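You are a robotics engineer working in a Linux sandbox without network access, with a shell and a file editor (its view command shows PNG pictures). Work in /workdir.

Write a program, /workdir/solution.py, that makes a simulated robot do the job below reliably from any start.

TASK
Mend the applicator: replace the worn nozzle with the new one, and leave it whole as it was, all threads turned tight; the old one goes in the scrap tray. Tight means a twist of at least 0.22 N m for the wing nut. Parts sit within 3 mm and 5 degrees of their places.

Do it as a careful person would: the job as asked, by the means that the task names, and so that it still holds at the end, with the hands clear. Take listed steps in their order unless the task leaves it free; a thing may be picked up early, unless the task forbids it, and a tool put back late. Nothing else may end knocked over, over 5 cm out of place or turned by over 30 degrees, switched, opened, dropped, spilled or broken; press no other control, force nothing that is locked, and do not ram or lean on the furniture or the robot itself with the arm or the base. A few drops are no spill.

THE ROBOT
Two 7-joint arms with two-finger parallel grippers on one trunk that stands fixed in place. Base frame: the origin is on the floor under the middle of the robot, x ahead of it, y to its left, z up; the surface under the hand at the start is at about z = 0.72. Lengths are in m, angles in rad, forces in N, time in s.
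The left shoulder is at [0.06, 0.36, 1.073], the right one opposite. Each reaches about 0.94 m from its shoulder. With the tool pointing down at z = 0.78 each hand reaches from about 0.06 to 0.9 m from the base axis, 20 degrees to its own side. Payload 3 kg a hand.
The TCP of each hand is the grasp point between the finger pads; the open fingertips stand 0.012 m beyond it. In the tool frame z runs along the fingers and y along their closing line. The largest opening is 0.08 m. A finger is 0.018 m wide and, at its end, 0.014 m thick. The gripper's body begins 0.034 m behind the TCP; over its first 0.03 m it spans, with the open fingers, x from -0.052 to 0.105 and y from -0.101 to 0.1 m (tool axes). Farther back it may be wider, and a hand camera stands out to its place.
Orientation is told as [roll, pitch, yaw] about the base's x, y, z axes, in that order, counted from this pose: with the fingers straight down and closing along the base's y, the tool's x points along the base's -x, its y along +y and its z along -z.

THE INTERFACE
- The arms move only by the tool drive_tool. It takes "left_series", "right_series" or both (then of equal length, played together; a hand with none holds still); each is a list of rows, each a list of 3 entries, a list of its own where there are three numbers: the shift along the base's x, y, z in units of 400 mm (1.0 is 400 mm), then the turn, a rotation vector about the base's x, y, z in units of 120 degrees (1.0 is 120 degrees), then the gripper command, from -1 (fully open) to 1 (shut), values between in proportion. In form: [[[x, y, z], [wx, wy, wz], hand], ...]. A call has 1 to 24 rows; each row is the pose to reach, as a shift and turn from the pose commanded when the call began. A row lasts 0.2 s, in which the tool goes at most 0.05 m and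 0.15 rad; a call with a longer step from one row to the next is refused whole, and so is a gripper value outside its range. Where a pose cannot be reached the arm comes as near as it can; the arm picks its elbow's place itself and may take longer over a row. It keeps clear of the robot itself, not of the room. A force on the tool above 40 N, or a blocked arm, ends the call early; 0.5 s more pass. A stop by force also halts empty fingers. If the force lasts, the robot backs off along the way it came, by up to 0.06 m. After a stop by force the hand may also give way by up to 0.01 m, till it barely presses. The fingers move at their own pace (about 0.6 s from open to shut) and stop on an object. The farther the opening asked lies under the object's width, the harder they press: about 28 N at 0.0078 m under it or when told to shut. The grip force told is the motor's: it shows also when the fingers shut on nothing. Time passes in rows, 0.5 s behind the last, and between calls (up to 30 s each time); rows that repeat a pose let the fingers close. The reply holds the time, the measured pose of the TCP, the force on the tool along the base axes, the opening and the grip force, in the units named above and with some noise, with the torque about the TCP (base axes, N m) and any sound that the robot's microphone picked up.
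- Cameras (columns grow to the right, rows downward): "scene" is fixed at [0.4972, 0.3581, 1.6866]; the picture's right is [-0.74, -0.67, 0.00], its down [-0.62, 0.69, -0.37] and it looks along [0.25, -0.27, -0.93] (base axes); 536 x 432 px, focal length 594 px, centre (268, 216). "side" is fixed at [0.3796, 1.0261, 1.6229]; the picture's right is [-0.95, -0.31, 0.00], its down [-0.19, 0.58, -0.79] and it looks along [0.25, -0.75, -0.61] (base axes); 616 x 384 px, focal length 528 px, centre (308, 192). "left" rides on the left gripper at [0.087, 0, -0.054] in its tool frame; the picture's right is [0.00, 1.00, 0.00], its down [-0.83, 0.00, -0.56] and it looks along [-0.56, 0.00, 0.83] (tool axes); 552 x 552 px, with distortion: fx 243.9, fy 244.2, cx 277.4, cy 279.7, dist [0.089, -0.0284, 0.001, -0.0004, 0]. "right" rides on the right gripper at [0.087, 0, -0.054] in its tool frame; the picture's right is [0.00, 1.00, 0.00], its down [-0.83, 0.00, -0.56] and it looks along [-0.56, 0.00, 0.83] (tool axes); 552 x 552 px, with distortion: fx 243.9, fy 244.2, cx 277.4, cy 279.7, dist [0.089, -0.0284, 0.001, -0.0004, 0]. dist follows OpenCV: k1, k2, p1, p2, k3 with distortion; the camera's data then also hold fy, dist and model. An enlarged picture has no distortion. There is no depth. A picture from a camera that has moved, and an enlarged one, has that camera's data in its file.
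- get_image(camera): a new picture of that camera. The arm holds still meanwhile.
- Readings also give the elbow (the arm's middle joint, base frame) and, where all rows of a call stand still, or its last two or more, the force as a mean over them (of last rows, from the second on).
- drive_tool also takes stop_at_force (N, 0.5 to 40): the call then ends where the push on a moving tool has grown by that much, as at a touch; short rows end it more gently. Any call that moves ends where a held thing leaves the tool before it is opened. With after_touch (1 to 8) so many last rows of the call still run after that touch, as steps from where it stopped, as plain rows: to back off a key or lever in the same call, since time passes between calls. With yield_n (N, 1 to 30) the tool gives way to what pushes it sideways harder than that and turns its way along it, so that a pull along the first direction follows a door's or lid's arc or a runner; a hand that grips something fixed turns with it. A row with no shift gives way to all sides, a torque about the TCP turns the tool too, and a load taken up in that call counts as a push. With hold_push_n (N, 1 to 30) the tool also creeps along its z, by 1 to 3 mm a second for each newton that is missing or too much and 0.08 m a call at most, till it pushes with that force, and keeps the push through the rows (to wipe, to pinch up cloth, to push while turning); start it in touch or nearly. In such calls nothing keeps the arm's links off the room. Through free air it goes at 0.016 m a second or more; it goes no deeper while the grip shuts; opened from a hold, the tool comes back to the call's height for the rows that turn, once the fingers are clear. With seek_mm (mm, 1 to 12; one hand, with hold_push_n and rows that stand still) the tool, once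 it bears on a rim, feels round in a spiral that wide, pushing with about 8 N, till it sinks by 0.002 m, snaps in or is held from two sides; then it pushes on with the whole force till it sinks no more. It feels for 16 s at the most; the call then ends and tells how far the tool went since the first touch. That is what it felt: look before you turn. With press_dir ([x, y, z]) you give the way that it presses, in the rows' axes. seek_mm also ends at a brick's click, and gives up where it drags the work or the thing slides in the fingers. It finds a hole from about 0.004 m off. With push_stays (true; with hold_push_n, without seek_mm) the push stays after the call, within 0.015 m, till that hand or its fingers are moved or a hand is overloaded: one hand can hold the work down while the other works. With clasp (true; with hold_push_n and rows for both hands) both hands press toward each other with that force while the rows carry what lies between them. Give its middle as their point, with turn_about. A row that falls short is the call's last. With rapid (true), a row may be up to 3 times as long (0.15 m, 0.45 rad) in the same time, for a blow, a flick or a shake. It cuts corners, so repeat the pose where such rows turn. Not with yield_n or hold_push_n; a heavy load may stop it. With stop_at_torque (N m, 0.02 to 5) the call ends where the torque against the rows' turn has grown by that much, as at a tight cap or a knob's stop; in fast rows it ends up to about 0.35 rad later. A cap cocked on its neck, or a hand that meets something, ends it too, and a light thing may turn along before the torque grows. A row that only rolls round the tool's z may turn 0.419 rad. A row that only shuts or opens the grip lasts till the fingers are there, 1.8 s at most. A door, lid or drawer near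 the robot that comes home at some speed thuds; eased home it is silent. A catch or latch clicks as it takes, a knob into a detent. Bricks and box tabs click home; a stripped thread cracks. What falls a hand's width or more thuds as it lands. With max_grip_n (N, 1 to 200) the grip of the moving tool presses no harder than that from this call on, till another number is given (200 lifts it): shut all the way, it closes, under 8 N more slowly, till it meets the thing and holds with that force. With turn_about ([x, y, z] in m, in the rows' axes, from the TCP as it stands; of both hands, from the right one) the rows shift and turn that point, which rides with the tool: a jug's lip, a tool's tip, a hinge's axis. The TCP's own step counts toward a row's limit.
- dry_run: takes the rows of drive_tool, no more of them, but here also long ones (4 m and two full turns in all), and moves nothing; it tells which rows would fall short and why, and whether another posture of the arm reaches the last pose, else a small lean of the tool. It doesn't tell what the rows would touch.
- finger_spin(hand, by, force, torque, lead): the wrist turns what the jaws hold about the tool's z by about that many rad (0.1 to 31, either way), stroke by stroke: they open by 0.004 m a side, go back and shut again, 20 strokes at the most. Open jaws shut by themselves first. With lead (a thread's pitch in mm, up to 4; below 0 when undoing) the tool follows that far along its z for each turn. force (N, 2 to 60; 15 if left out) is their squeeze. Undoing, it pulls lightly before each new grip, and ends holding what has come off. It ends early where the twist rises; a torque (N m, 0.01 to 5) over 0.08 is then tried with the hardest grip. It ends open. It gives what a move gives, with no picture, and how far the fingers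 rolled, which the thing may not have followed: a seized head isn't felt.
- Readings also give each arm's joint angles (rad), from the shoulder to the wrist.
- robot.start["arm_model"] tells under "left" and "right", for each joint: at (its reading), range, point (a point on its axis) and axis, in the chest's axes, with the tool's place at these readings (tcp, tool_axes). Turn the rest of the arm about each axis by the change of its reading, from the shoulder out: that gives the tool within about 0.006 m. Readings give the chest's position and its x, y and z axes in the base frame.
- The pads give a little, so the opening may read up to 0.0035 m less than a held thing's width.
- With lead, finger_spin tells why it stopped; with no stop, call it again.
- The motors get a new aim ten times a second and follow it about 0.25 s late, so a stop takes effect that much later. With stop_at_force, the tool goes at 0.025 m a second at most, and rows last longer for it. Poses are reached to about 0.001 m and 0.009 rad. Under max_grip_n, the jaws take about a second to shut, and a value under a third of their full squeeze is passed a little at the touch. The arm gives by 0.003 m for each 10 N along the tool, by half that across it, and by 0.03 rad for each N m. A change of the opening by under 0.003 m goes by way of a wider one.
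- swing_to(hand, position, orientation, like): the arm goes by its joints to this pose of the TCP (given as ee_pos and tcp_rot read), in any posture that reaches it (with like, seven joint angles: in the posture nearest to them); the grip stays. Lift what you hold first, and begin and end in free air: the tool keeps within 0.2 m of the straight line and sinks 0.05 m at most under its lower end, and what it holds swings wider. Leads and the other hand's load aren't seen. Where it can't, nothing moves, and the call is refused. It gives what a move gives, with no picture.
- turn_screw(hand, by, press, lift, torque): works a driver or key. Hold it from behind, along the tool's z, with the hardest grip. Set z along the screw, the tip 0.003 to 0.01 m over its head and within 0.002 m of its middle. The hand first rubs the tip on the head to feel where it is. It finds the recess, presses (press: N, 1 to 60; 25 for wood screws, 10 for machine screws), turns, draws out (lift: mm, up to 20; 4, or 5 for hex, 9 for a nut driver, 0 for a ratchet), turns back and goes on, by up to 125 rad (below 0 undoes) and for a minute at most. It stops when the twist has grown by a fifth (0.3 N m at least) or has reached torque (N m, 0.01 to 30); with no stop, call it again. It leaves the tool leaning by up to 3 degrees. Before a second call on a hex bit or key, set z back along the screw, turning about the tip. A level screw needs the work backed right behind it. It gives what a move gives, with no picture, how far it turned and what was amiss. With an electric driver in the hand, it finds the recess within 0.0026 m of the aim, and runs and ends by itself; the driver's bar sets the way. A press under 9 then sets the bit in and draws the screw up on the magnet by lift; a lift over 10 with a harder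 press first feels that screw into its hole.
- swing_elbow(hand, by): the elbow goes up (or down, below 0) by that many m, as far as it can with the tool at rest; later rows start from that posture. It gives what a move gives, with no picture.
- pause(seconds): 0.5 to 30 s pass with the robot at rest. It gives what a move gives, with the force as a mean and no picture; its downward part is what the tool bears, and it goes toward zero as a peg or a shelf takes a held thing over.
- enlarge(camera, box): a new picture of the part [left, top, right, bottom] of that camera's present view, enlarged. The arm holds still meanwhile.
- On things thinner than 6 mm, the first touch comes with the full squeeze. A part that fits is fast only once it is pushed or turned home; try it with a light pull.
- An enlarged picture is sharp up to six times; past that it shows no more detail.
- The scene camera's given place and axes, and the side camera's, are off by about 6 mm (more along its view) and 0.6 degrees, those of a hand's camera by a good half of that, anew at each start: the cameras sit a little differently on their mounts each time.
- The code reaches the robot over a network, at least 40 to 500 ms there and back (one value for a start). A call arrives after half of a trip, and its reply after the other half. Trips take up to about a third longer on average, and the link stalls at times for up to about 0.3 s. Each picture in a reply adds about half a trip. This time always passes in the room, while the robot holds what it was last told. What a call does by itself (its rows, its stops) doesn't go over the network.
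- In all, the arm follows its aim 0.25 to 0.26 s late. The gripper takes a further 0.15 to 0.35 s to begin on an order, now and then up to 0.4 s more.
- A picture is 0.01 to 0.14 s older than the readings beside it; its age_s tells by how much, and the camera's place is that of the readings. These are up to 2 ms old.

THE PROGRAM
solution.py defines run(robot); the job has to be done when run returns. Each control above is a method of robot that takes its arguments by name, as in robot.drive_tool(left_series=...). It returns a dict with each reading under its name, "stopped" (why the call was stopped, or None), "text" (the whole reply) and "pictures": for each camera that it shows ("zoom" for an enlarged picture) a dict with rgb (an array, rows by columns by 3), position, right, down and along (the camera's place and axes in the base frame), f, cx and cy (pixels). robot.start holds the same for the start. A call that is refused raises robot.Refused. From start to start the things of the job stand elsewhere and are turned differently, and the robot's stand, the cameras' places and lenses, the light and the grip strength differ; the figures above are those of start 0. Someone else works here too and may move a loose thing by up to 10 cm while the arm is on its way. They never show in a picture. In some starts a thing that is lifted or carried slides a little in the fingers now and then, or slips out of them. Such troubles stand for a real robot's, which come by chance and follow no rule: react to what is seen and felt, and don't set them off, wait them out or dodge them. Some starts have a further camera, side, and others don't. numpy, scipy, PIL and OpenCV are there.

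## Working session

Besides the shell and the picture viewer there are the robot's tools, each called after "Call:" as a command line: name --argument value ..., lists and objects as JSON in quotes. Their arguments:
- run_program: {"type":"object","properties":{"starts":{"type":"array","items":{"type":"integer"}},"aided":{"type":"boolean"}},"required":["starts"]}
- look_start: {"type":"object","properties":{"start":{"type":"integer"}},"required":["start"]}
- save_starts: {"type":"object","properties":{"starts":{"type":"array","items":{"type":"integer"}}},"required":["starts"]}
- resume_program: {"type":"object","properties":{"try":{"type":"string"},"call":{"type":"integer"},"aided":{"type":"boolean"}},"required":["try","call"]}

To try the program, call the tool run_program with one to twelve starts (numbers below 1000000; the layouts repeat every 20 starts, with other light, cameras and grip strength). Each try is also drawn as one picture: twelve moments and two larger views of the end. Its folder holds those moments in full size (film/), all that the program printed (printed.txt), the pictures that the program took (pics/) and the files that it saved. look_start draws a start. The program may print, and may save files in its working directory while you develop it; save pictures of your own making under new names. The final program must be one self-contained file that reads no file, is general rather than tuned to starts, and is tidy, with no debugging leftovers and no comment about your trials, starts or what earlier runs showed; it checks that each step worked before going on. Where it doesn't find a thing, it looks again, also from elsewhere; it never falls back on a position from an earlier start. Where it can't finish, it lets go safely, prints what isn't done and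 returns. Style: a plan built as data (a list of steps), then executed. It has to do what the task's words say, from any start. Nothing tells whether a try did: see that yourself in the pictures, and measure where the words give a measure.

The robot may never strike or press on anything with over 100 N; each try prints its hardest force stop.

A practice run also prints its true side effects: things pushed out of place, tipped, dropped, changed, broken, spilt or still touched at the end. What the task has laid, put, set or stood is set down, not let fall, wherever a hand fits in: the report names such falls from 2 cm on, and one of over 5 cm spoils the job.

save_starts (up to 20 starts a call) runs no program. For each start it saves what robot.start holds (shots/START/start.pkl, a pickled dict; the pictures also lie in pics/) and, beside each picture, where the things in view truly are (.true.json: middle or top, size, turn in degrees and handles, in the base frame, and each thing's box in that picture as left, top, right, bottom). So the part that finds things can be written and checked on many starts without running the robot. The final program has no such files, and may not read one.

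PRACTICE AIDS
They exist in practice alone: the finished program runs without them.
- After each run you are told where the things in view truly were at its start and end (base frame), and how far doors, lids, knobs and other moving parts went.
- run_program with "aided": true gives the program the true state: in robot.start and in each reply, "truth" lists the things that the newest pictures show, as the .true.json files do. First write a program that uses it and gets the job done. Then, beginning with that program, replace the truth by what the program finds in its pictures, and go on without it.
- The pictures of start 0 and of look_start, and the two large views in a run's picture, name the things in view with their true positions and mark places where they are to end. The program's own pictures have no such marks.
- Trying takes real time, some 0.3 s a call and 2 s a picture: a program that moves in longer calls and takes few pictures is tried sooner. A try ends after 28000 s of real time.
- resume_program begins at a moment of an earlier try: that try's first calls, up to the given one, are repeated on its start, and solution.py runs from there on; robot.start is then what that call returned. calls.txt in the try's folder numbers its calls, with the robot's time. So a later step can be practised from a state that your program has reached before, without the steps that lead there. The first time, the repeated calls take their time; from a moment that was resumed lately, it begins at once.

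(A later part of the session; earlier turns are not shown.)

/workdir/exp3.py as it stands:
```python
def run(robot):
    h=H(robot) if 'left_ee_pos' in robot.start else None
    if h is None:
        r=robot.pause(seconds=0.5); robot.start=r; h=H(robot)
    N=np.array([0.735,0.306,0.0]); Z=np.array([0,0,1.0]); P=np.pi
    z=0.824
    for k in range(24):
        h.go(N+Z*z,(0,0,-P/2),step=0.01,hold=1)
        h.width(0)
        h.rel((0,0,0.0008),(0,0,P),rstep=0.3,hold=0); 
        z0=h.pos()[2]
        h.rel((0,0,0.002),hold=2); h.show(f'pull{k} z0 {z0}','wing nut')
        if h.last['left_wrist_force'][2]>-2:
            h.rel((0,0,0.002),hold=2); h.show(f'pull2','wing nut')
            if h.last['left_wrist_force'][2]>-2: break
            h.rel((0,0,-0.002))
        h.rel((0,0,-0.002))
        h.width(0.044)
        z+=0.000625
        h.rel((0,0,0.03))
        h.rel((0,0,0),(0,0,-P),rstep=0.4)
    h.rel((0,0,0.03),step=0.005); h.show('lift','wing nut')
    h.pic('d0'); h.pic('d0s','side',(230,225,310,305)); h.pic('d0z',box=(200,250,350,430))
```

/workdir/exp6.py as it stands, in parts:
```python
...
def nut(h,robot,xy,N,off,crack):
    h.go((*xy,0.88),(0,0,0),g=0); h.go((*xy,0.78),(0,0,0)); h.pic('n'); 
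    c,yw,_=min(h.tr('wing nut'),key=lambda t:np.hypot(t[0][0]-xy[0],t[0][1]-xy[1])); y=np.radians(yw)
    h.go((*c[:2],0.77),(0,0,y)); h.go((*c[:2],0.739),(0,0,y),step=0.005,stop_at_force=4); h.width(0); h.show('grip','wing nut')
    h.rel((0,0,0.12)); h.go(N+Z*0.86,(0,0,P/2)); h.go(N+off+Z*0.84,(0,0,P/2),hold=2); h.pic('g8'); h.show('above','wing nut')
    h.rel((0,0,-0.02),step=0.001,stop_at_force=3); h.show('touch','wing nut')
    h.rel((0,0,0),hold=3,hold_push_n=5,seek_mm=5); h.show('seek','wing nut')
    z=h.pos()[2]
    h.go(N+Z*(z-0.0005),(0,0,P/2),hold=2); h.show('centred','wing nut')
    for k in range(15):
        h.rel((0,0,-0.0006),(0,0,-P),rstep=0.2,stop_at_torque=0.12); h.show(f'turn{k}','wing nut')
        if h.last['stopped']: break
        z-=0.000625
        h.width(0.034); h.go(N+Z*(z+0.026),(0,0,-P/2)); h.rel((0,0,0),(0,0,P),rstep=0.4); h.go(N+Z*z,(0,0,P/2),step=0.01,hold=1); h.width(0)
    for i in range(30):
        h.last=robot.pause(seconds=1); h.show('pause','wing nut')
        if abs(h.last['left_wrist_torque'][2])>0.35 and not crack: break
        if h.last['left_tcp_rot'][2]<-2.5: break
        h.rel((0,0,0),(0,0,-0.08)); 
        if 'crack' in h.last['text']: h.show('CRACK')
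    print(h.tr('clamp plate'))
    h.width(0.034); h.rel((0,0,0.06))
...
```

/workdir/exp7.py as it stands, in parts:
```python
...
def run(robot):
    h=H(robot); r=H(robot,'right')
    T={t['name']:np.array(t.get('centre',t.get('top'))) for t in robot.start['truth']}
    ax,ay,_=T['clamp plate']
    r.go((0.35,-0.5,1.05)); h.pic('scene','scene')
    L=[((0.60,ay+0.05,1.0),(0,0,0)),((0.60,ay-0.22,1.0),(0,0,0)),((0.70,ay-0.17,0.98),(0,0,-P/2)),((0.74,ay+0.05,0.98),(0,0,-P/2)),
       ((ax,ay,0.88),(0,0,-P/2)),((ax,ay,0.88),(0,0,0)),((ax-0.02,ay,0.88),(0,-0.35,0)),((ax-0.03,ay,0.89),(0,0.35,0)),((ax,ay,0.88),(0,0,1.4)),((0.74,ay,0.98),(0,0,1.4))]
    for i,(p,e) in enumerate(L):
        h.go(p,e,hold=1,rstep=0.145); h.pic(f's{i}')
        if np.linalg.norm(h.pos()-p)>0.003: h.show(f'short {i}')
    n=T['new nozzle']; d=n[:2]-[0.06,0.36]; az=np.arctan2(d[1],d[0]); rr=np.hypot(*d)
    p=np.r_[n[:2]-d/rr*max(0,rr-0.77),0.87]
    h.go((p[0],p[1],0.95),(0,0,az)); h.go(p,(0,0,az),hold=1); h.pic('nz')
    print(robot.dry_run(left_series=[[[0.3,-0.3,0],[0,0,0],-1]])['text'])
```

View /workdir/view/m.png

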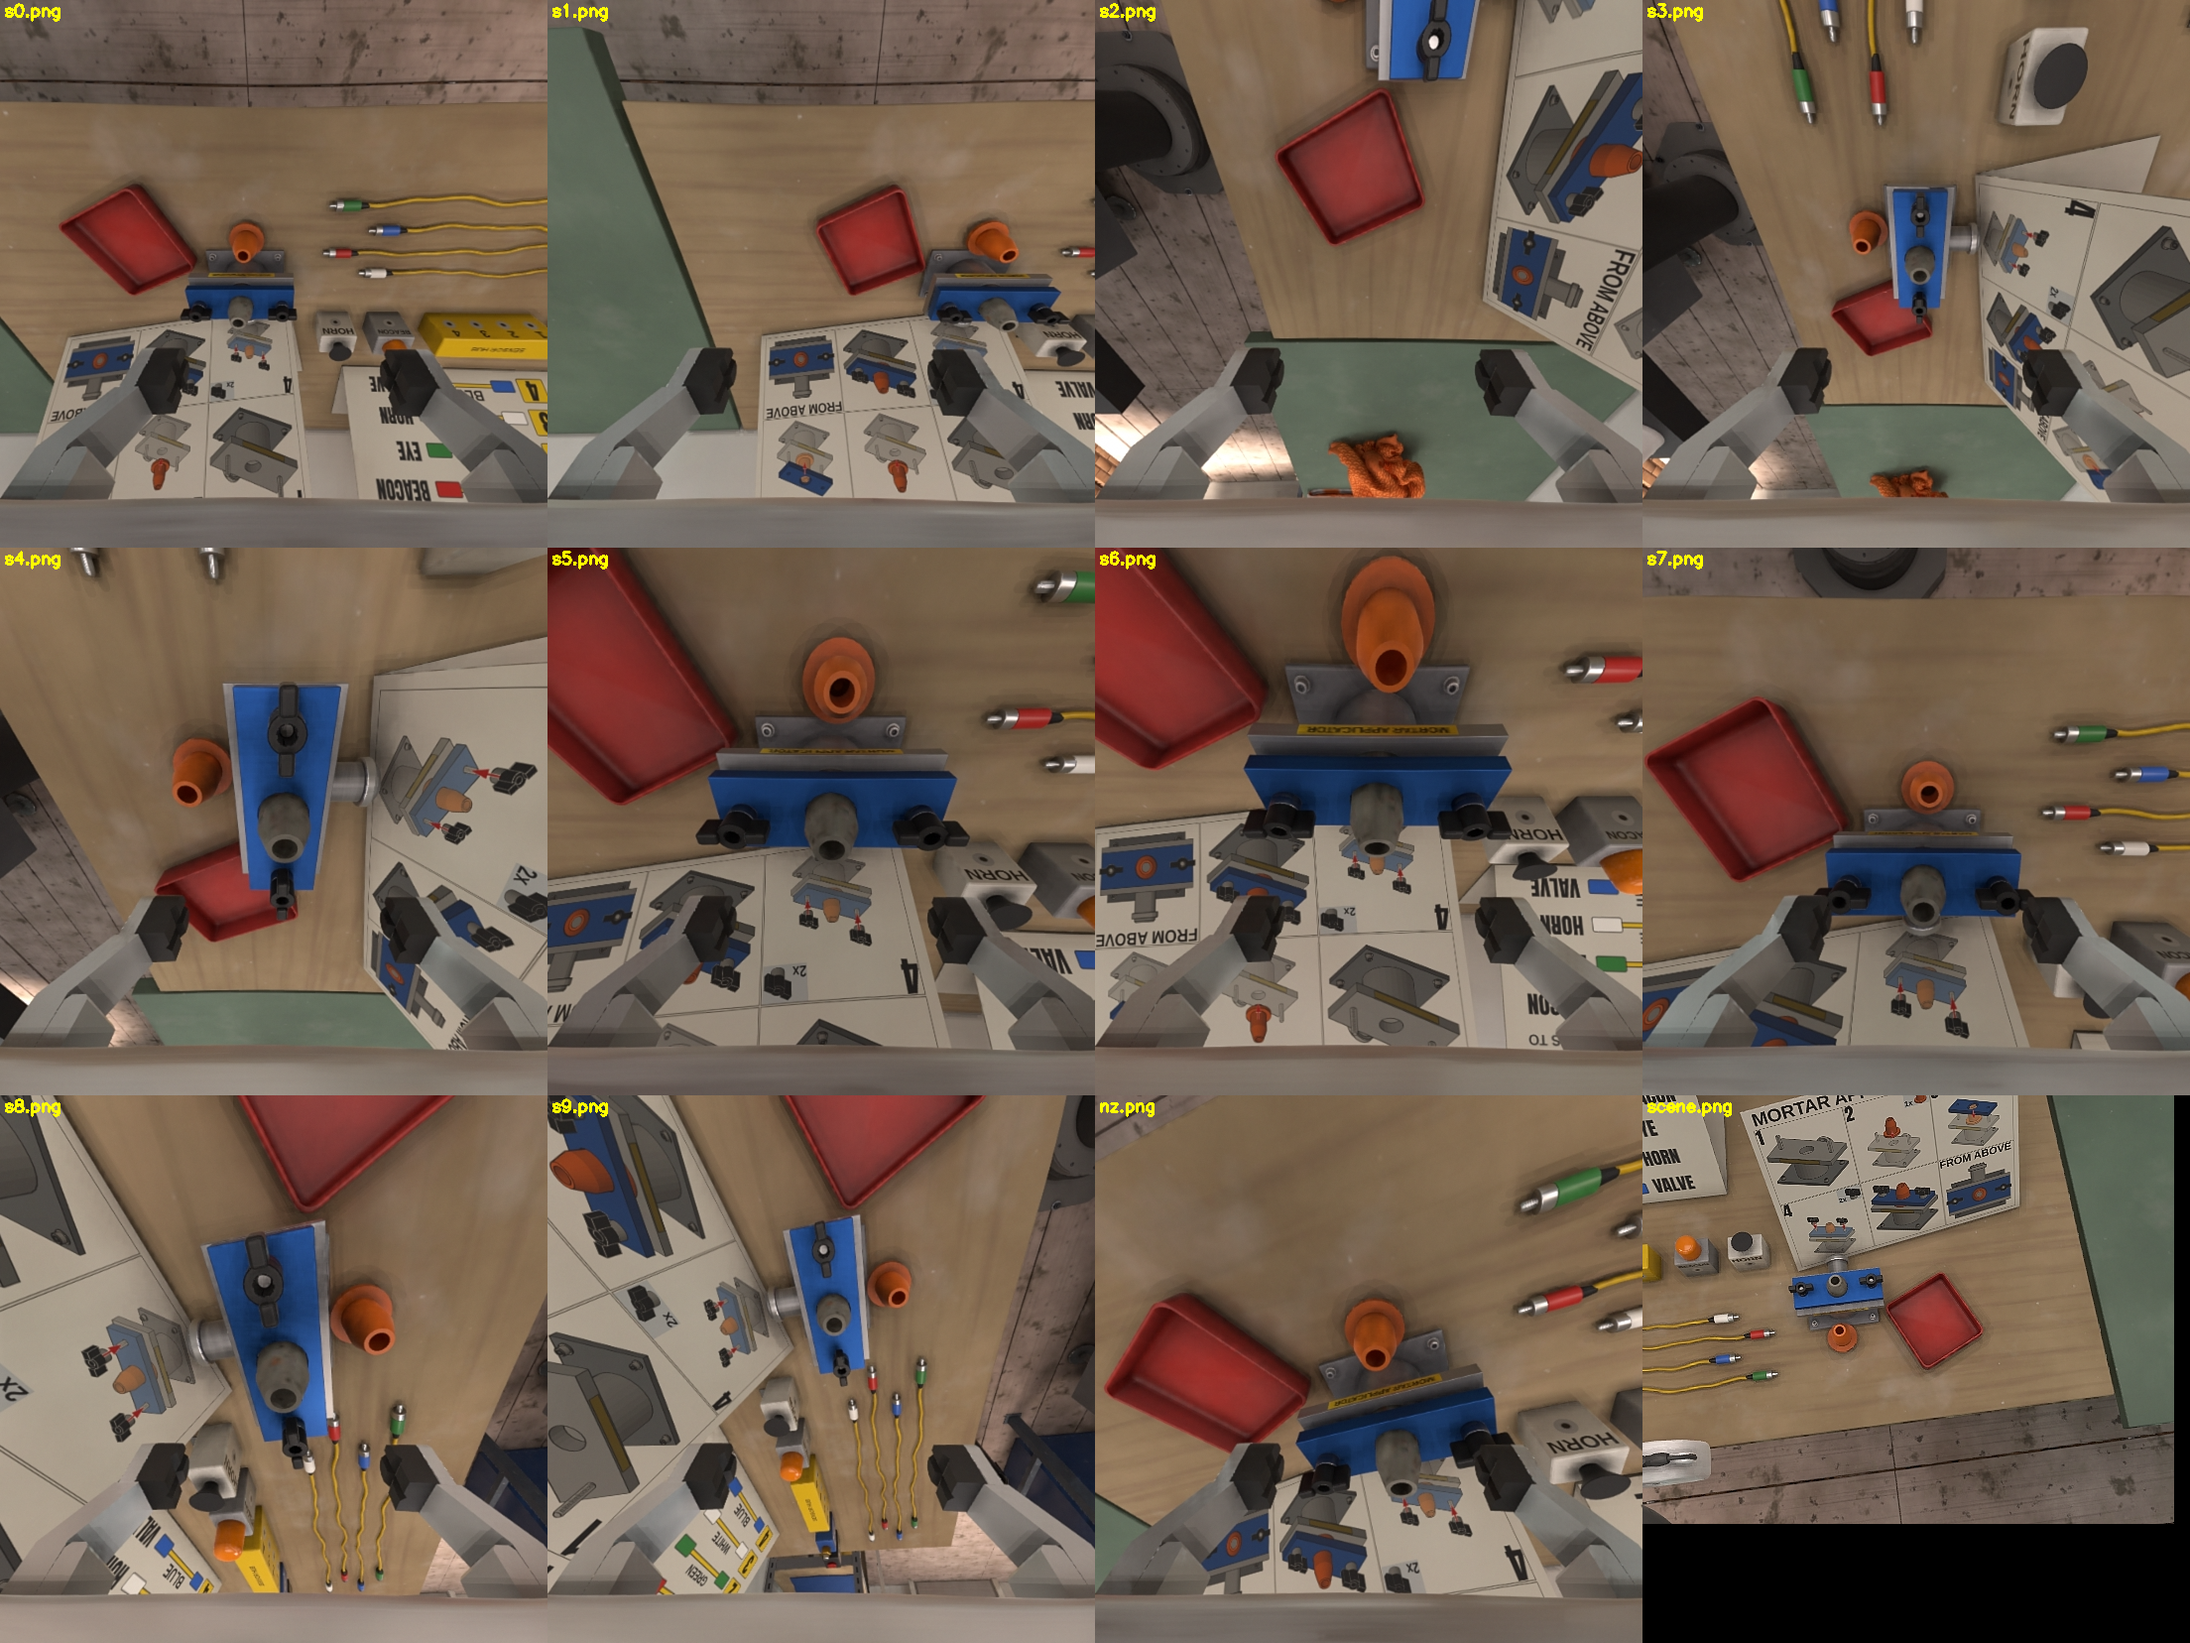

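```bash
mkdir -p /workdir/src; cd /workdir; cat > src/a_head.py <<'EOF'
"""Replace the worn nozzle of the mortar applicator and put the old one in the scrap tray.

The left hand does the work. Its camera is calibrated on the blue clamp plate; every part is
found by fitting its outline to the pictures, and every move is checked against a height map
of the bench. PLAN, at the end of the file, lists the steps.
"""
from dataclasses import dataclass

import cv2
import numpy as np
from scipy import ndimage
from scipy.optimize import least_squares
from scipy.spatial.transform import Rotation

PI = np.pi
UP = np.array([0.0, 0.0, 1.0])


class Trouble(Exception):
    """A step could not be carried out."""


# ---------------------------------------------------------------- poses and shapes

def pose(at=(0, 0, 0), yaw=0.0, pitch=0.0, roll=0.0):
    """A 4x4 pose, turned about the base's x, y and z in that order."""
    frame = np.eye(4)
    frame[:3, :3] = Rotation.from_euler('xyz', [roll, pitch, yaw]).as_matrix()
    frame[:3, 3] = at
    return frame


def nudge(change):
    """The pose for a shift (first three numbers) and a rotation vector (last three)."""
    frame = np.eye(4)
    frame[:3, :3] = cv2.Rodrigues(np.array(change[3:6], float))[0]
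    frame[:3, 3] = change[:3]
    return frame


def shifted(frame, by):
    frame = frame.copy()
    frame[:3, 3] += by
    return frame


def carry(frame, points):
    return np.asarray(points) @ frame[:3, :3].T + frame[:3, 3]


def heading(frame):
    """The yaw of a frame, taken from its y axis (for the hand: the closing line)."""
    return float(np.arctan2(-frame[0, 1], frame[1, 1]))


def lean(frame):
    """The angle between a frame's z axis and the vertical."""
    return float(np.arccos(np.clip(frame[2, 2], -1, 1)))


def wrap(angle, period=2 * PI):
    return (angle + period / 2) % period - period / 2


def apart(a, b):
    """The level distance between two poses."""
    return float(np.linalg.norm(a[:2, 3] - b[:2, 3]))


def box(xs, ys, zs):
    return np.array([(x, y, z) for x in xs for y in ys for z in zs], float)


def turned(*profile, centre=(0.0, 0.0)):
    """The corners of a convex turned body given by (z, radius) pairs."""
    angles = np.linspace(0, 2 * PI, 28, endpoint=False)
    return np.array([(centre[0] + r * np.cos(a), centre[1] + r * np.sin(a), z)
                     for z, r in profile for a in angles])


def rounded_box(half_x, half_y, radius, zs):
    return np.vstack([turned(*[(z, radius) for z in zs], centre=(sx * (half_x - radius), sy * (half_y - radius)))
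                      for sx in (-1, 1) for sy in (-1, 1)])


# A shape is a list of convex pieces. Its frame stands on the middle of its underside, with x
# along the plate's length or the nut's wings.
PLATE = [box((-0.072, 0.072), (-0.026, 0.026), (0, 0.012))]
NOZZLE = [turned((0, 0.0135), (0.009, 0.0135)),
          turned((0.009, 0.025), (0.015, 0.025)),
          turned((0.015, 0.016), (0.041, 0.016), (0.061, 0.0105))]
NUT = [turned((0, 0.009), (0.022, 0.009)),
       box((-0.019, 0.019), (-0.0035, 0.0035), (0.010, 0.026))]
TRAY = [rounded_box(0.060, 0.065, 0.010, (0, 0.030))]
EOF
cat > src/b_vision.py <<'EOF'


# ---------------------------------------------------------------- pictures

def finger_pieces(opening):
    """The two fingers in the hand's frame (origin at the TCP, z back toward the wrist)."""
    gap = opening / 2
    finger = np.vstack([box((-0.009, 0.009), (gap, gap + 0.014), (-0.012, 0.009)),
                        box((-0.011, 0.011), (gap, gap + 0.026), (0.036,))])
    return [finger, finger * [1, -1, 1]]


class View:
    """One picture with its camera, and what can be measured in it."""

    def __init__(self, picture, mount=np.eye(4), hand=None, opening=0.0):
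        self.rgb = cv2.GaussianBlur(picture['rgb'].astype(np.float32), (0, 0), 0.7)
        self.size = self.rgb.shape[:2]
        self.focal = np.array([picture['f'], picture.get('fy', picture['f'])])
        self.centre = np.array([picture['cx'], picture['cy']]) - 0.5
        self.dist = np.array(picture.get('dist', np.zeros(5)), float)
        axes = np.column_stack([picture[name] for name in ('right', 'down', 'along')])
        self.told = np.eye(4)
        self.told[:3, :3] = Rotation.from_matrix(axes).as_matrix()
        self.told[:3, 3] = picture['position']
        self.hand, self.opening = hand, opening
        self.maps = {}
        self.set_mount(mount)

    def set_mount(self, mount):
        """Apply the camera's correction and mark the pixels that the hand itself hides."""
        self.camera = self.told @ mount
        self.blind = np.ones(self.size, bool)
        self.blind[3:-3, 3:-3] = False
        if self.hand is not None:
            self.blind |= self.draw(finger_pieces(self.opening), self.hand, grow=6)
            self.blind[int(self.project(carry(self.hand, [(-0.024, 0, 0.030)]))[0, 1]):] = True

    def project(self, points, camera=None):
        camera = self.camera if camera is None else camera
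        local = (np.asarray(points) - camera[:3, 3]) @ camera[:3, :3]
        x, y = (local[:, :2] / np.maximum(local[:, 2:], 1e-3)).T
        k1, k2, p1, p2, k3 = self.dist
        r2 = np.minimum(x * x + y * y, 2.8)
        radial = 1 + r2 * (k1 + r2 * (k2 + r2 * k3))
        bent = np.column_stack([x * radial + 2 * p1 * x * y + p2 * (r2 + 2 * x * x),
                                y * radial + p1 * (r2 + 2 * y * y) + 2 * p2 * x * y])
        return np.clip(bent * self.focal + self.centre, -5000, 5000)

    def straighten(self, pixels):
        """Pixels as points on the ideal image plane at distance 1."""
        matrix = np.array([[self.focal[0], 0, self.centre[0]], [0, self.focal[1], self.centre[1]], [0, 0, 1]])
        return cv2.undistortPoints(np.array(pixels, float).reshape(-1, 1, 2), matrix, self.dist).reshape(-1, 2)

    def on_level(self, pixel, z):
        """Where the ray through a pixel meets the level z."""
        ray = self.camera[:3, :3] @ np.append(self.straighten([pixel])[0], 1)
        return self.camera[:3, 3] + ray * (z - self.camera[2, 3]) / min(ray[2], -0.05)

    def draw(self, shape, frame, grow=0):
        """The pixels that a shape covers."""
        canvas = np.zeros(self.size, np.uint8)
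        for piece in shape:
            hull = cv2.convexHull(self.project(carry(frame, piece)).astype(np.float32))
            cv2.fillConvexPoly(canvas, np.round(hull * 16).astype(np.int32), 1, shift=4)
        if grow:
            canvas = cv2.dilate(canvas, cv2.getStructuringElement(cv2.MORPH_ELLIPSE, (2 * grow + 1,) * 2))
        return canvas > 0

    def gaps(self, edge, shape, frame, camera=None):
        """How far, in pixels, straightened edge points lie outside a shape's outline."""
        camera = self.camera if camera is None else camera
        least = np.full(len(edge), np.inf)
        for piece in shape:
            local = (carry(frame, piece) - camera[:3, 3]) @ camera[:3, :3]
            flat = local[:, :2] / np.maximum(local[:, 2:], 5e-3)
            hull = flat[cv2.convexHull(flat.astype(np.float32), returnPoints=False)[:, 0]]
            sides = np.roll(hull, -1, axis=0) - hull
            normals = sides[:, ::-1] * [1, -1] / (np.linalg.norm(sides, axis=1, keepdims=True) + 1e-12)
            least = np.minimum(least, (edge @ normals.T - (hull * normals).sum(1)).max(1))
        return least * self.focal[0]

    def colour(self, name):
        """A map that is above zero on pixels of this colour."""
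        if name not in self.maps:
            self.maps[name] = COLOURS[name](*np.moveaxis(self.rgb, 2, 0))
        return self.maps[name]


COLOURS = {
    'blue': lambda r, g, b: b - 1.55 * r - 8,
    'orange': lambda r, g, b: np.minimum(np.minimum(0.36 * r - b, 0.66 * r - g), (g - b) - 0.10 * r) - 3,
    'red': lambda r, g, b: np.minimum(0.58 * r - g, 0.12 * r - (g - b)) - 2,
}


def edge_of(view, level, region, most=300):
    """Sub-pixel points on the outer border of a region, where the map `level` crosses zero."""
    inside = ndimage.binary_fill_holes(region)
    hidden = ndimage.binary_dilation(view.blind, iterations=2)
    points = []
    for dy, dx in ((0, 1), (0, -1), (1, 0), (-1, 0)):
        rows, cols = np.nonzero(inside & ~hidden & ~np.roll(inside, (-dy, -dx), (0, 1)))
        here, there = level[rows, cols], level[rows + dy, cols + dx]
        part = np.clip(here / np.maximum(here - there, 1e-6), 0, 1)
        points.append(np.column_stack([cols + part * dx, rows + part * dy]))
    points = np.vstack(points)
    if len(points) > most:
        points = points[np.linspace(0, len(points) - 1, most).astype(int)]
    return view.straighten(points) if len(points) else points
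EOF
cat > tcal.py <<'EOF'
import pickle,glob,sys,time
exec(open('src/a_head.py').read()+open('src/b_vision.py').read())
def load(f,mount=np.eye(4)):
    p,l,t=pickle.load(open(f,'rb'))
    r=l['left_tcp_rot']
    hand=pose(l['left_ee_pos'],r[2],r[1],r[0]) if 'dist' in p else None
    return View(p,mount,hand,l['left_grip_width']),t
def calib(views,P0):
    edges=[]
    for v in views:
        lv=v.colour('blue'); m=(lv>0)&v.draw(PLATE,P0,grow=14)&~v.blind
        m=ndimage.binary_opening(m)
        edges.append(edge_of(v,lv,m))
    def res(x):
        F=P0@nudge([x[0],x[1],x[2],0,0,x[3]]); M=nudge(x[4:10])
        return np.concatenate([v.gaps(e,PLATE,F,v.told@M)-x[10] for v,e in zip(views,edges)]+[x[4:7]/0.005,x[7:10]/0.008])
    x=np.zeros(11); sc=[1e-3]*3+[1e-2]+[1e-3]*3+[4e-3]*3+[1]
    for fs in (4,1,0.4):
        x=least_squares(res,x,loss='cauchy',f_scale=fs,x_scale=sc,max_nfev=30).x
    r=res(x)
    return P0@nudge([x[0],x[1],x[2],0,0,x[3]]),nudge(x[4:10]),x,r
if __name__=='__main__':
  for R in sorted(glob.glob('runs/008*')):
    vs=[load(f'{R}/s{i}.pkl') for i in range(10)]
    c=[t for t in vs[5][1] if t['name']=='clamp plate'][0]['centre']
    P0=pose((c[0]+0.002,c[1]-0.002,0.788),-PI/2)
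    for idx in ([0,3,4,5,6,7,8,9],[0,3,4,6,8],[4,5,6,7,8]):
        t0=time.time()
        F,M,x,r=calib([vs[i][0] for i in idx],P0)
        print(R,len(idx),np.round((F[:3,3]-[c[0],c[1],0.788])*1000,2),round(np.degrees(heading(F))+90,2),'mount',np.round(x[4:7]*1000,1),np.round(np.degrees(x[7:10]),2),'bias',round(x[10],2),'med',np.median(abs(r)).round(2),'in',(abs(r)<1).mean().round(2),round(time.time()-t0,1))
    pickle.dump(M,open(R+'/mount.pkl','wb'))
EOF
python3 tcal.py
```

```text
runs/008_start1 8 [-0.22 -1.02 -2.78] -0.02 mount [-0.5 -0.   1.5] [-0.21 -0.21 -0.08] bias -0.31 med 0.46 in 0.6 0.9
runs/008_start1 5 [-0.15 -0.96 -2.82] -0.26 mount [-0.6  0.1  1.3] [-0.15 -0.17  0.22] bias -0.2 med 0.35 in 0.61 0.5
runs/008_start1 5 [-0.18 -0.91 -3.19] -0.13 mount [-0.7 -1.3  1.5] [-0.59 -0.13  0.08] bias -0.23 med 0.48 in 0.6 0.4
runs/008_start10 8 [ 0.26 -0.62 -3.02] -0.09 mount [-3.3 -2.4 -0.1] [-0.82 -0.18 -0.33] bias -0.69 med 0.51 in 0.58 0.7
runs/008_start10 5 [ 0.33 -0.39 -3.81] -0.31 mount [-3.6 -3.2  0.3] [-0.88 -0.1  -0.  ] bias -0.62 med 0.38 in 0.6 0.5
runs/008_start10 5 [ 0.29 -0.42 -3.9 ] -0.06 mount [-3.9 -4.4  0.2] [-1.33  0.04 -0.25] bias -0.56 med 0.6 in 0.58 0.6
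runs/008_start13 8 [-0.21 -0.57 -4.08] -0.26 mount [ 1.5 -5.6  2.1] [-0.57  0.   -0.1 ] bias -0.33 med 0.55 in 0.57 1.0
runs/008_start13 5 [-0.2  -0.82 -6.38] 0.17 mount [ 1.4 -7.1  4.2] [-0.49  0.03 -0.56] bias -0.4 med 0.44 in 0.58 0.4
runs/008_start13 5 [-0.21 -0.76 -5.65] 0.05 mount [ 1.6 -8.4  2.7] [-1.2  -0.05 -0.5 ] bias -0.07 med 0.59 in 0.56 0.7
runs/008_start15 8 [-0.36  0.92 -3.2 ] -0.03 mount [-2.9  0.3  2.2] [-0.16 -0.4  -0.35] bias -0.61 med 0.49 in 0.6 0.8
runs/008_start15 5 [-0.31  0.92 -3.52] -0.11 mount [-3.   0.1  2.5] [-0.15 -0.35 -0.21] bias -0.61 med 0.5 in 0.61 0.4
runs/008_start15 5 [-0.35  0.94 -3.94] 0.09 mount [-2.8 -1.8  2.7] [-0.75 -0.43 -0.49] bias -0.62 med 0.49 in 0.58 0.6
runs/008_start16 8 [-0.    0.37 -4.01] -0.36 mount [-3.7 -0.5  1. ] [-0.31 -0.08  0.42] bias -0.37 med 0.5 in 0.59 0.7
runs/008_start16 5 [-0.02  0.41 -5.05] -0.28 mount [-3.6 -1.2  2.1] [-0.28 -0.12  0.33] bias -0.42 med 0.44 in 0.61 0.4
runs/008_start16 5 [-0.04  0.41 -4.86] 0.01 mount [-4.5 -2.3  1.5] [-0.76  0.23  0.17] bias -0.25 med 0.47 in 0.58 0.5
runs/008_start8 8 [ 0.53 -0.11 -3.98] -0.2 mount [-1.2 -3.4 -3.4] [-0.16 -0.46  0.45] bias -0.55 med 0.51 in 0.59 0.6
runs/008_start8 5 [ 0.54 -0.11 -5.06] -0.09 mount [-1.2 -4.1 -2.2] [-0.16 -0.46  0.35] bias -0.62 med 0.42 in 0.59 0.4
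runs/008_start8 5 [ 0.51 -0.1  -4.84] -0.12 mount [-1.  -5.9 -2.8] [-0.86 -0.53  0.32] bias -0.5 med 0.46 in 0.58 0.5
```

```bash
cd /workdir; cat > t2.py <<'EOF'
exec(open('tcal.py').read().split("if __name__")[0])
R='runs/008_start15'
vs=[load(f'{R}/s{i}.pkl')[0] for i in (4,5,6,8)]
F,M,x,r=calib(vs,pose((0.735,0.15,0.788),-PI/2))
out=[]
for v in vs:
    v.set_mount(M)
    S=3
    im=cv2.resize(v.rgb.astype(np.uint8)[:,:,::-1],None,fx=S,fy=S,interpolation=cv2.INTER_CUBIC)
    lv=cv2.resize(v.colour('blue'),None,fx=S,fy=S)
    cs,_=cv2.findContours((lv>0).astype(np.uint8),cv2.RETR_LIST,cv2.CHAIN_APPROX_NONE); cv2.drawContours(im,cs,-1,(0,255,255),1)
    pts=carry(F,PLATE[0]); p=v.project(pts); hull=cv2.convexHull(p.astype(np.float32),returnPoints=False)[:,0]
    for a,b in zip(hull,np.roll(hull,-1)):
        q=v.project(np.linspace(pts[a],pts[b],12)); cv2.polylines(im,[((q+0.5)*S-0.5).round().astype(np.int32)],False,(0,0,255),1)
    c=(p.mean(0)*S).astype(int); out.append(im[c[1]-380:c[1]+380,c[0]-440:c[0]+440])
cv2.imwrite('view/m.png',np.vstack([np.hstack(out[:2]),np.hstack(out[2:])]))
EOF
python3 t2.py
```

```text
(no output)
```

View /workdir/view/m.png

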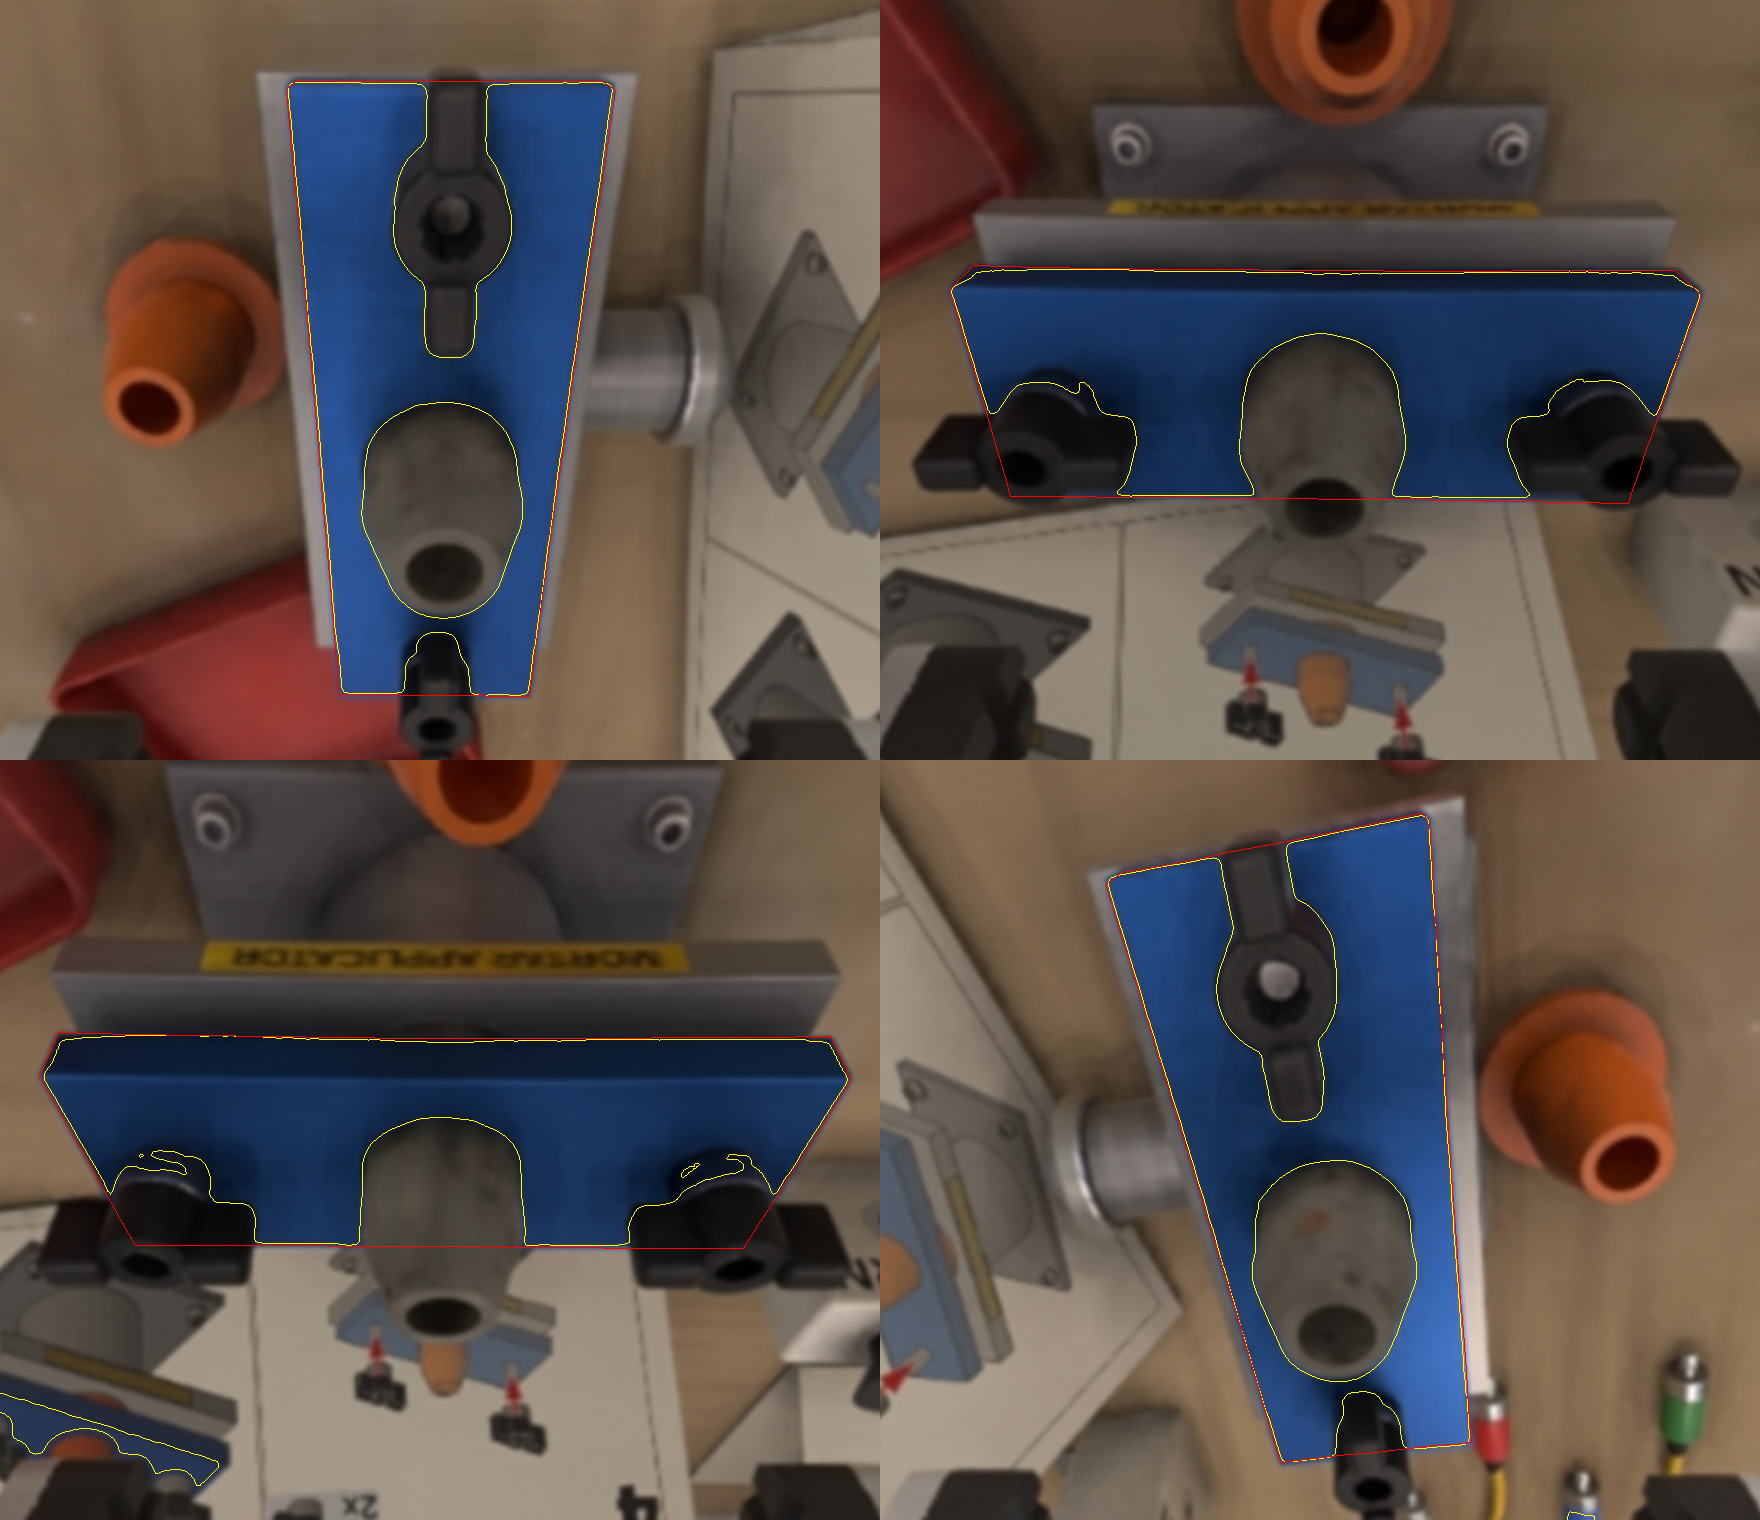

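```bash
cd /workdir; python3 - <<'EOF'
s=open('src/b_vision.py').read()
i=s.index('def edge_of')
s=s[:i]+'''def edge_of(view, region, most=300):
    """Points on a region's outer border, each set where the colour is halfway across the edge."""
    inside = ndimage.binary_fill_holes(region)
    border = inside & ~ndimage.binary_erosion(inside) & ~ndimage.binary_dilation(view.blind, iterations=3)
    rows, cols = np.nonzero(border)
    if len(rows) < 12:
        return np.zeros((0, 2))
    keep = np.linspace(0, len(rows) - 1, min(most, len(rows))).astype(int)
    rows, cols = rows[keep], cols[keep]
    smooth = cv2.GaussianBlur(inside.astype(np.float32), (0, 0), 2)
    outward = -np.column_stack([slope[rows, cols] for slope in np.gradient(smooth)[::-1]])
    outward /= np.linalg.norm(outward, axis=1, keepdims=True) + 1e-9
    points = np.column_stack([cols, rows]) + 0.8 * outward
    steps = np.linspace(-2.5, 2.5, 11)
    for _ in range(2):
        across = (points[:, None] + steps[:, None] * outward[:, None]).astype(np.float32)
        profile = cv2.remap(view.sharp, across[..., 0], across[..., 1], cv2.INTER_LINEAR)
        contrast = profile[:, :1] - profile[:, -1:]
        share = ((profile - profile[:, -1:]) * contrast).sum(2) / ((contrast ** 2).sum(2) + 1)
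        width = (share[:, 1:] + share[:, :-1]).sum(1) / 2 * (steps[1] - steps[0])
        points += np.clip(steps[0] + width, -1.2, 1.2)[:, None] * outward
    return view.straighten(points)
'''
s=s.replace("""        self.rgb = cv2.GaussianBlur(picture['rgb'].astype(np.float32), (0, 0), 0.7)
""","""        self.sharp = picture['rgb'].astype(np.float32)
        self.rgb = cv2.GaussianBlur(self.sharp, (0, 0), 0.7)
""")
open('src/b_vision.py','w').write(s)
s=open('tcal.py').read().replace("edge_of(v,lv,m)","edge_of(v,m)")
open('tcal.py','w').write(s)
EOF
python3 tcal.py
cat > t3.py <<'EOF'
exec(open('tcal.py').read().split("if __name__")[0])
# free the plate's size and let each view shift on its own, to see what is systematic
for R in sorted(glob.glob('runs/008*')):
    L=[load(f'{R}/s{i}.pkl') for i in (0,3,4,5,6,7,8,9)]; vs=[l[0] for l in L]
    c=[t for t in L[3][1] if t['name']=='clamp plate'][0]['centre']; P0=pose((c[0],c[1],0.788),-PI/2)
    edges=[edge_of(v,ndimage.binary_opening((v.colour('blue')>0)&v.draw(PLATE,P0,grow=14)&~v.blind)) for v in vs]
    def res(x):
        F=P0@nudge([x[0],x[1],x[2],x[14],x[15],x[3]]); M=nudge(x[4:10]); S=[box((-0.072-x[11],0.072+x[11]),(-0.026-x[12],0.026+x[12]),(x[13],0.012))]
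        return np.concatenate([v.gaps(e,S,F,v.told@M)-x[10] for v,e in zip(vs,edges)]+[x[4:7]/0.005,x[7:10]/0.008])
    x=np.zeros(16); sc=[1e-3]*3+[1e-2]+[1e-3]*3+[4e-3]*3+[1]+[1e-3]*3+[1e-2]*2
    for fs in (4,1,0.3): x=least_squares(res,x,loss='cauchy',f_scale=fs,x_scale=sc,max_nfev=40).x
    r=res(x); print(R,(x*1000).round(1),np.median(abs(r)).round(2))
EOF
python3 t3.py
```

```text
runs/008_start1 8 [-0.19 -1.05 -1.75] 0.16 mount [-0.6  0.5  0.7] [-0.24 -0.17 -0.26] bias 0.08 med 0.41 in 0.63 1.2
runs/008_start1 5 [-0.16 -0.98 -2.4 ] 0.02 mount [-0.8 -0.2  0.8] [-0.32 -0.11 -0.08] bias 0.19 med 0.29 in 0.65 0.8
runs/008_start1 5 [-0.18 -0.88 -1.92] -0.15 mount [-0.8  0.3  0.7] [-0.26 -0.11  0.08] bias 0.08 med 0.5 in 0.63 0.8
runs/008_start10 8 [ 0.26 -0.66 -2.01] 0.03 mount [-3.4 -1.9 -1.1] [-0.82 -0.15 -0.43] bias 0.01 med 0.43 in 0.61 1.1
runs/008_start10 5 [ 0.3  -0.54 -3.45] -0.21 mount [-3.6 -3.5 -0.4] [-0.99 -0.09 -0.14] bias 0.05 med 0.25 in 0.64 0.6
runs/008_start10 5 [ 0.35 -0.55 -1.16] -0.26 mount [-3.2 -0.7 -1. ] [-0.66 -0.18 -0.13] bias -0.18 med 0.44 in 0.58 0.8
runs/008_start13 8 [-0.16 -0.53 -2.68] -0.08 mount [ 1.4 -5.   1.4] [-0.65  0.05 -0.27] bias 0.1 med 0.41 in 0.59 0.8
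runs/008_start13 5 [-0.24 -0.86 -5.81] 0.08 mount [ 1.2 -8.4  3.2] [-0.95  0.05 -0.45] bias 0.1 med 0.32 in 0.6 0.8
runs/008_start13 5 [-0.17 -0.55 -2.31] -0.16 mount [ 1.6 -4.6  1.5] [-0.59 -0.03 -0.22] bias -0.01 med 0.49 in 0.56 0.9
runs/008_start15 8 [-0.39  0.93 -2.16] 0.09 mount [-3.   1.2  1.1] [-0.13 -0.35 -0.41] bias -0.0 med 0.38 in 0.62 0.9
runs/008_start15 5 [-0.34  0.98 -3.24] -0.09 mount [-3.2 -0.2  2. ] [-0.29 -0.31 -0.21] bias -0.05 med 0.25 in 0.63 0.6
runs/008_start15 5 [-0.36  0.97 -2.45] -0.15 mount [-3.   0.4  1.4] [-0.34 -0.35 -0.16] bias 0.01 med 0.46 in 0.61 0.7
runs/008_start16 8 [ 0.01  0.38 -2.78] -0.22 mount [-3.8 -0.1  0.2] [-0.38 -0.02  0.27] bias -0.02 med 0.35 in 0.62 1.0
runs/008_start16 5 [-0.04  0.23 -3.45] -0.04 mount [-3.7 -0.9  0.6] [-0.43 -0.08  0.06] bias -0.03 med 0.27 in 0.63 0.6
runs/008_start16 5 [-0.05  0.37 -2.57] -0.05 mount [-4.2  0.   0.4] [-0.36  0.11  0.15] bias -0.12 med 0.38 in 0.61 0.6
runs/008_start8 8 [ 0.61  0.06 -1.91] 0.08 mount [-1.4 -1.9 -4.8] [-0.12 -0.38  0.18] bias 0.06 med 0.35 in 0.62 0.8
runs/008_start8 5 [ 0.59  0.03 -2.57] 0.19 mount [-1.3 -2.6 -4.5] [-0.18 -0.41  0.05] bias 0.08 med 0.28 in 0.63 0.6
runs/008_start8 5 [ 0.58 -0.06 -1.74] 0.05 mount [-1.3 -2.  -4.5] [-0.19 -0.41  0.2 ] bias -0.03 med 0.38 in 0.61 0.6
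runs/008_start1 [ 9.000e-01 -4.000e-01 -1.200e+00  2.500e+00 -6.000e-01  7.000e-01
  2.100e+00 -5.100e+00 -2.700e+00 -5.300e+00  4.019e+02 -1.200e+00
 -4.000e-01 -2.000e-01 -3.170e+01 -4.600e+00] 0.31
runs/008_start10 [  0.5   0.   -0.8   1.7  -3.3  -1.1   0.4 -14.4  -2.3  -9.2 243.3  -1.5
  -0.4  -0.4 -34.8  -1.8] 0.32
runs/008_start13 [ 5.00e-01 -4.00e-01 -2.20e+00 -2.90e+00  1.40e+00 -5.20e+00  1.90e+00
 -1.24e+01  5.00e-01 -2.90e+00  2.46e+02 -9.00e-01 -2.00e-01 -1.00e+00
 -2.97e+01  1.40e+00] 0.45
runs/008_start15 [ -1.   -0.6  -1.6   2.   -3.    1.3   1.9  -2.6  -6.   -7.8  50.4  -0.7
  -0.1  -0.6 -32.3  -1.2] 0.29
runs/008_start16 [ -0.3  -0.1  -2.4  -3.6  -3.8   0.1   0.6  -6.3  -0.3   4.8  84.6  -0.5
  -0.1  -0.4 -22.6   0.8] 0.34
runs/008_start8 [ -0.    0.4  -1.5   0.8  -1.3  -1.8  -4.5  -2.1  -6.9   4.1   4.9  -0.3
  -0.   -0.6 -21.5   0.4] 0.33
```

```bash
cd /workdir; cat > t3.py <<'EOF'
exec(open('tcal.py').read().split("if __name__")[0])
np.set_printoptions(suppress=True,linewidth=200)
import matplotlib
EOF
python3 t3.py; cat > t3.py <<'EOF'
exec(open('tcal.py').read().split("if __name__")[0])
np.set_printoptions(suppress=True,linewidth=200)
rows=[]
for R in ['runs/008_start1','runs/008_start15']:
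    L=[load(f'{R}/s{i}.pkl') for i in (0,3,4,5,6,7,8,9)]; vs=[l[0] for l in L]
    c=[t for t in L[3][1] if t['name']=='clamp plate'][0]['centre']; P0=pose((c[0],c[1],0.788),-PI/2)
    F,M,x,r=calib(vs,P0)
    tiles=[]
    for v in vs:
        v.set_mount(M)
        e=edge_of(v,ndimage.binary_opening((v.colour('blue')>0)&v.draw(PLATE,P0,grow=14)&~v.blind),900)
        g=v.gaps(e,PLATE,F)
        im=np.full((400,400,3),255,np.uint8); q=(e-e.mean(0)); q=q/abs(q).max()*190+200
        for (a,b),gg in zip(q,g):
            if abs(gg)<2.5:
                k=np.clip(gg/1.0,-1,1); col=(int(128-127*k),int(200*(1-abs(k))),int(128+127*k)); cv2.circle(im,(int(a),int(b)),4,col,-1)
        tiles.append(im)
    rows+= [np.hstack(tiles[:4]),np.hstack(tiles[4:])]
    for i in (4,5,6):
        p,l,t=pickle.load(open(f'{R}/s{i}.pkl','rb')); r=l['left_tcp_rot']; h=pose(l['left_ee_pos'],r[2],r[1],r[0])
        print(np.linalg.inv(h)[:3]@np.r_[p['position'],1], h[:3,:3].T@p['along'],h[:3,:3].T@p['right'],p['age_s'],p['f'],p['cx'],p['dist'])
cv2.imwrite('view/m.png',np.vstack(rows))
EOF
python3 t3.py
```

```text
[-0.0858004   0.00001073  0.0522002 ] [ 0.56400412 -0.00069024 -0.82570164] [0.00129633 1.00000408 0.00009999] 0.039 243.9 277.4 [ 0.089  -0.0284  0.001  -0.0004  0.    ]
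[-0.08660565 -0.000227    0.05242689] [ 0.56165156 -0.00272    -0.82737835] [ 0.0014046  0.9999992 -0.0022972] 0.057 243.9 277.4 [ 0.089  -0.0284  0.001  -0.0004  0.    ]
[-0.08658294 -0.00056123  0.05257737] [ 0.56099674 -0.00266198 -0.82783505] [-0.00015966  1.00001697 -0.00332251] 0.034 243.9 277.4 [ 0.089  -0.0284  0.001  -0.0004  0.    ]
[-0.08719678 -0.00034318  0.0520745 ] [ 0.56024337 -0.00100936 -0.82842214] [ 0.00019433  1.00000126 -0.00100039] 0.029 243.9 277.4 [ 0.089  -0.0284  0.001  -0.0004  0.    ]
[-0.08694548  0.00106524  0.05219165] [ 0.56196859  0.00048307 -0.82716707] [0.0015978  0.99999961 0.0017984 ] 0.028 243.9 277.4 [ 0.089  -0.0284  0.001  -0.0004  0.    ]
[-0.08752157  0.0007008   0.05238724] [ 0.56058013  0.00085558 -0.82803397] [0.00126036 1.000006   0.00198784] 0.04 243.9 277.4 [ 0.089  -0.0284  0.001  -0.0004  0.    ]Traceback (most recent call last):
  File "/workdir/t3.py", line 3, in <module>
    import matplotlib
ModuleNotFoundError: No module named 'matplotlib'
```

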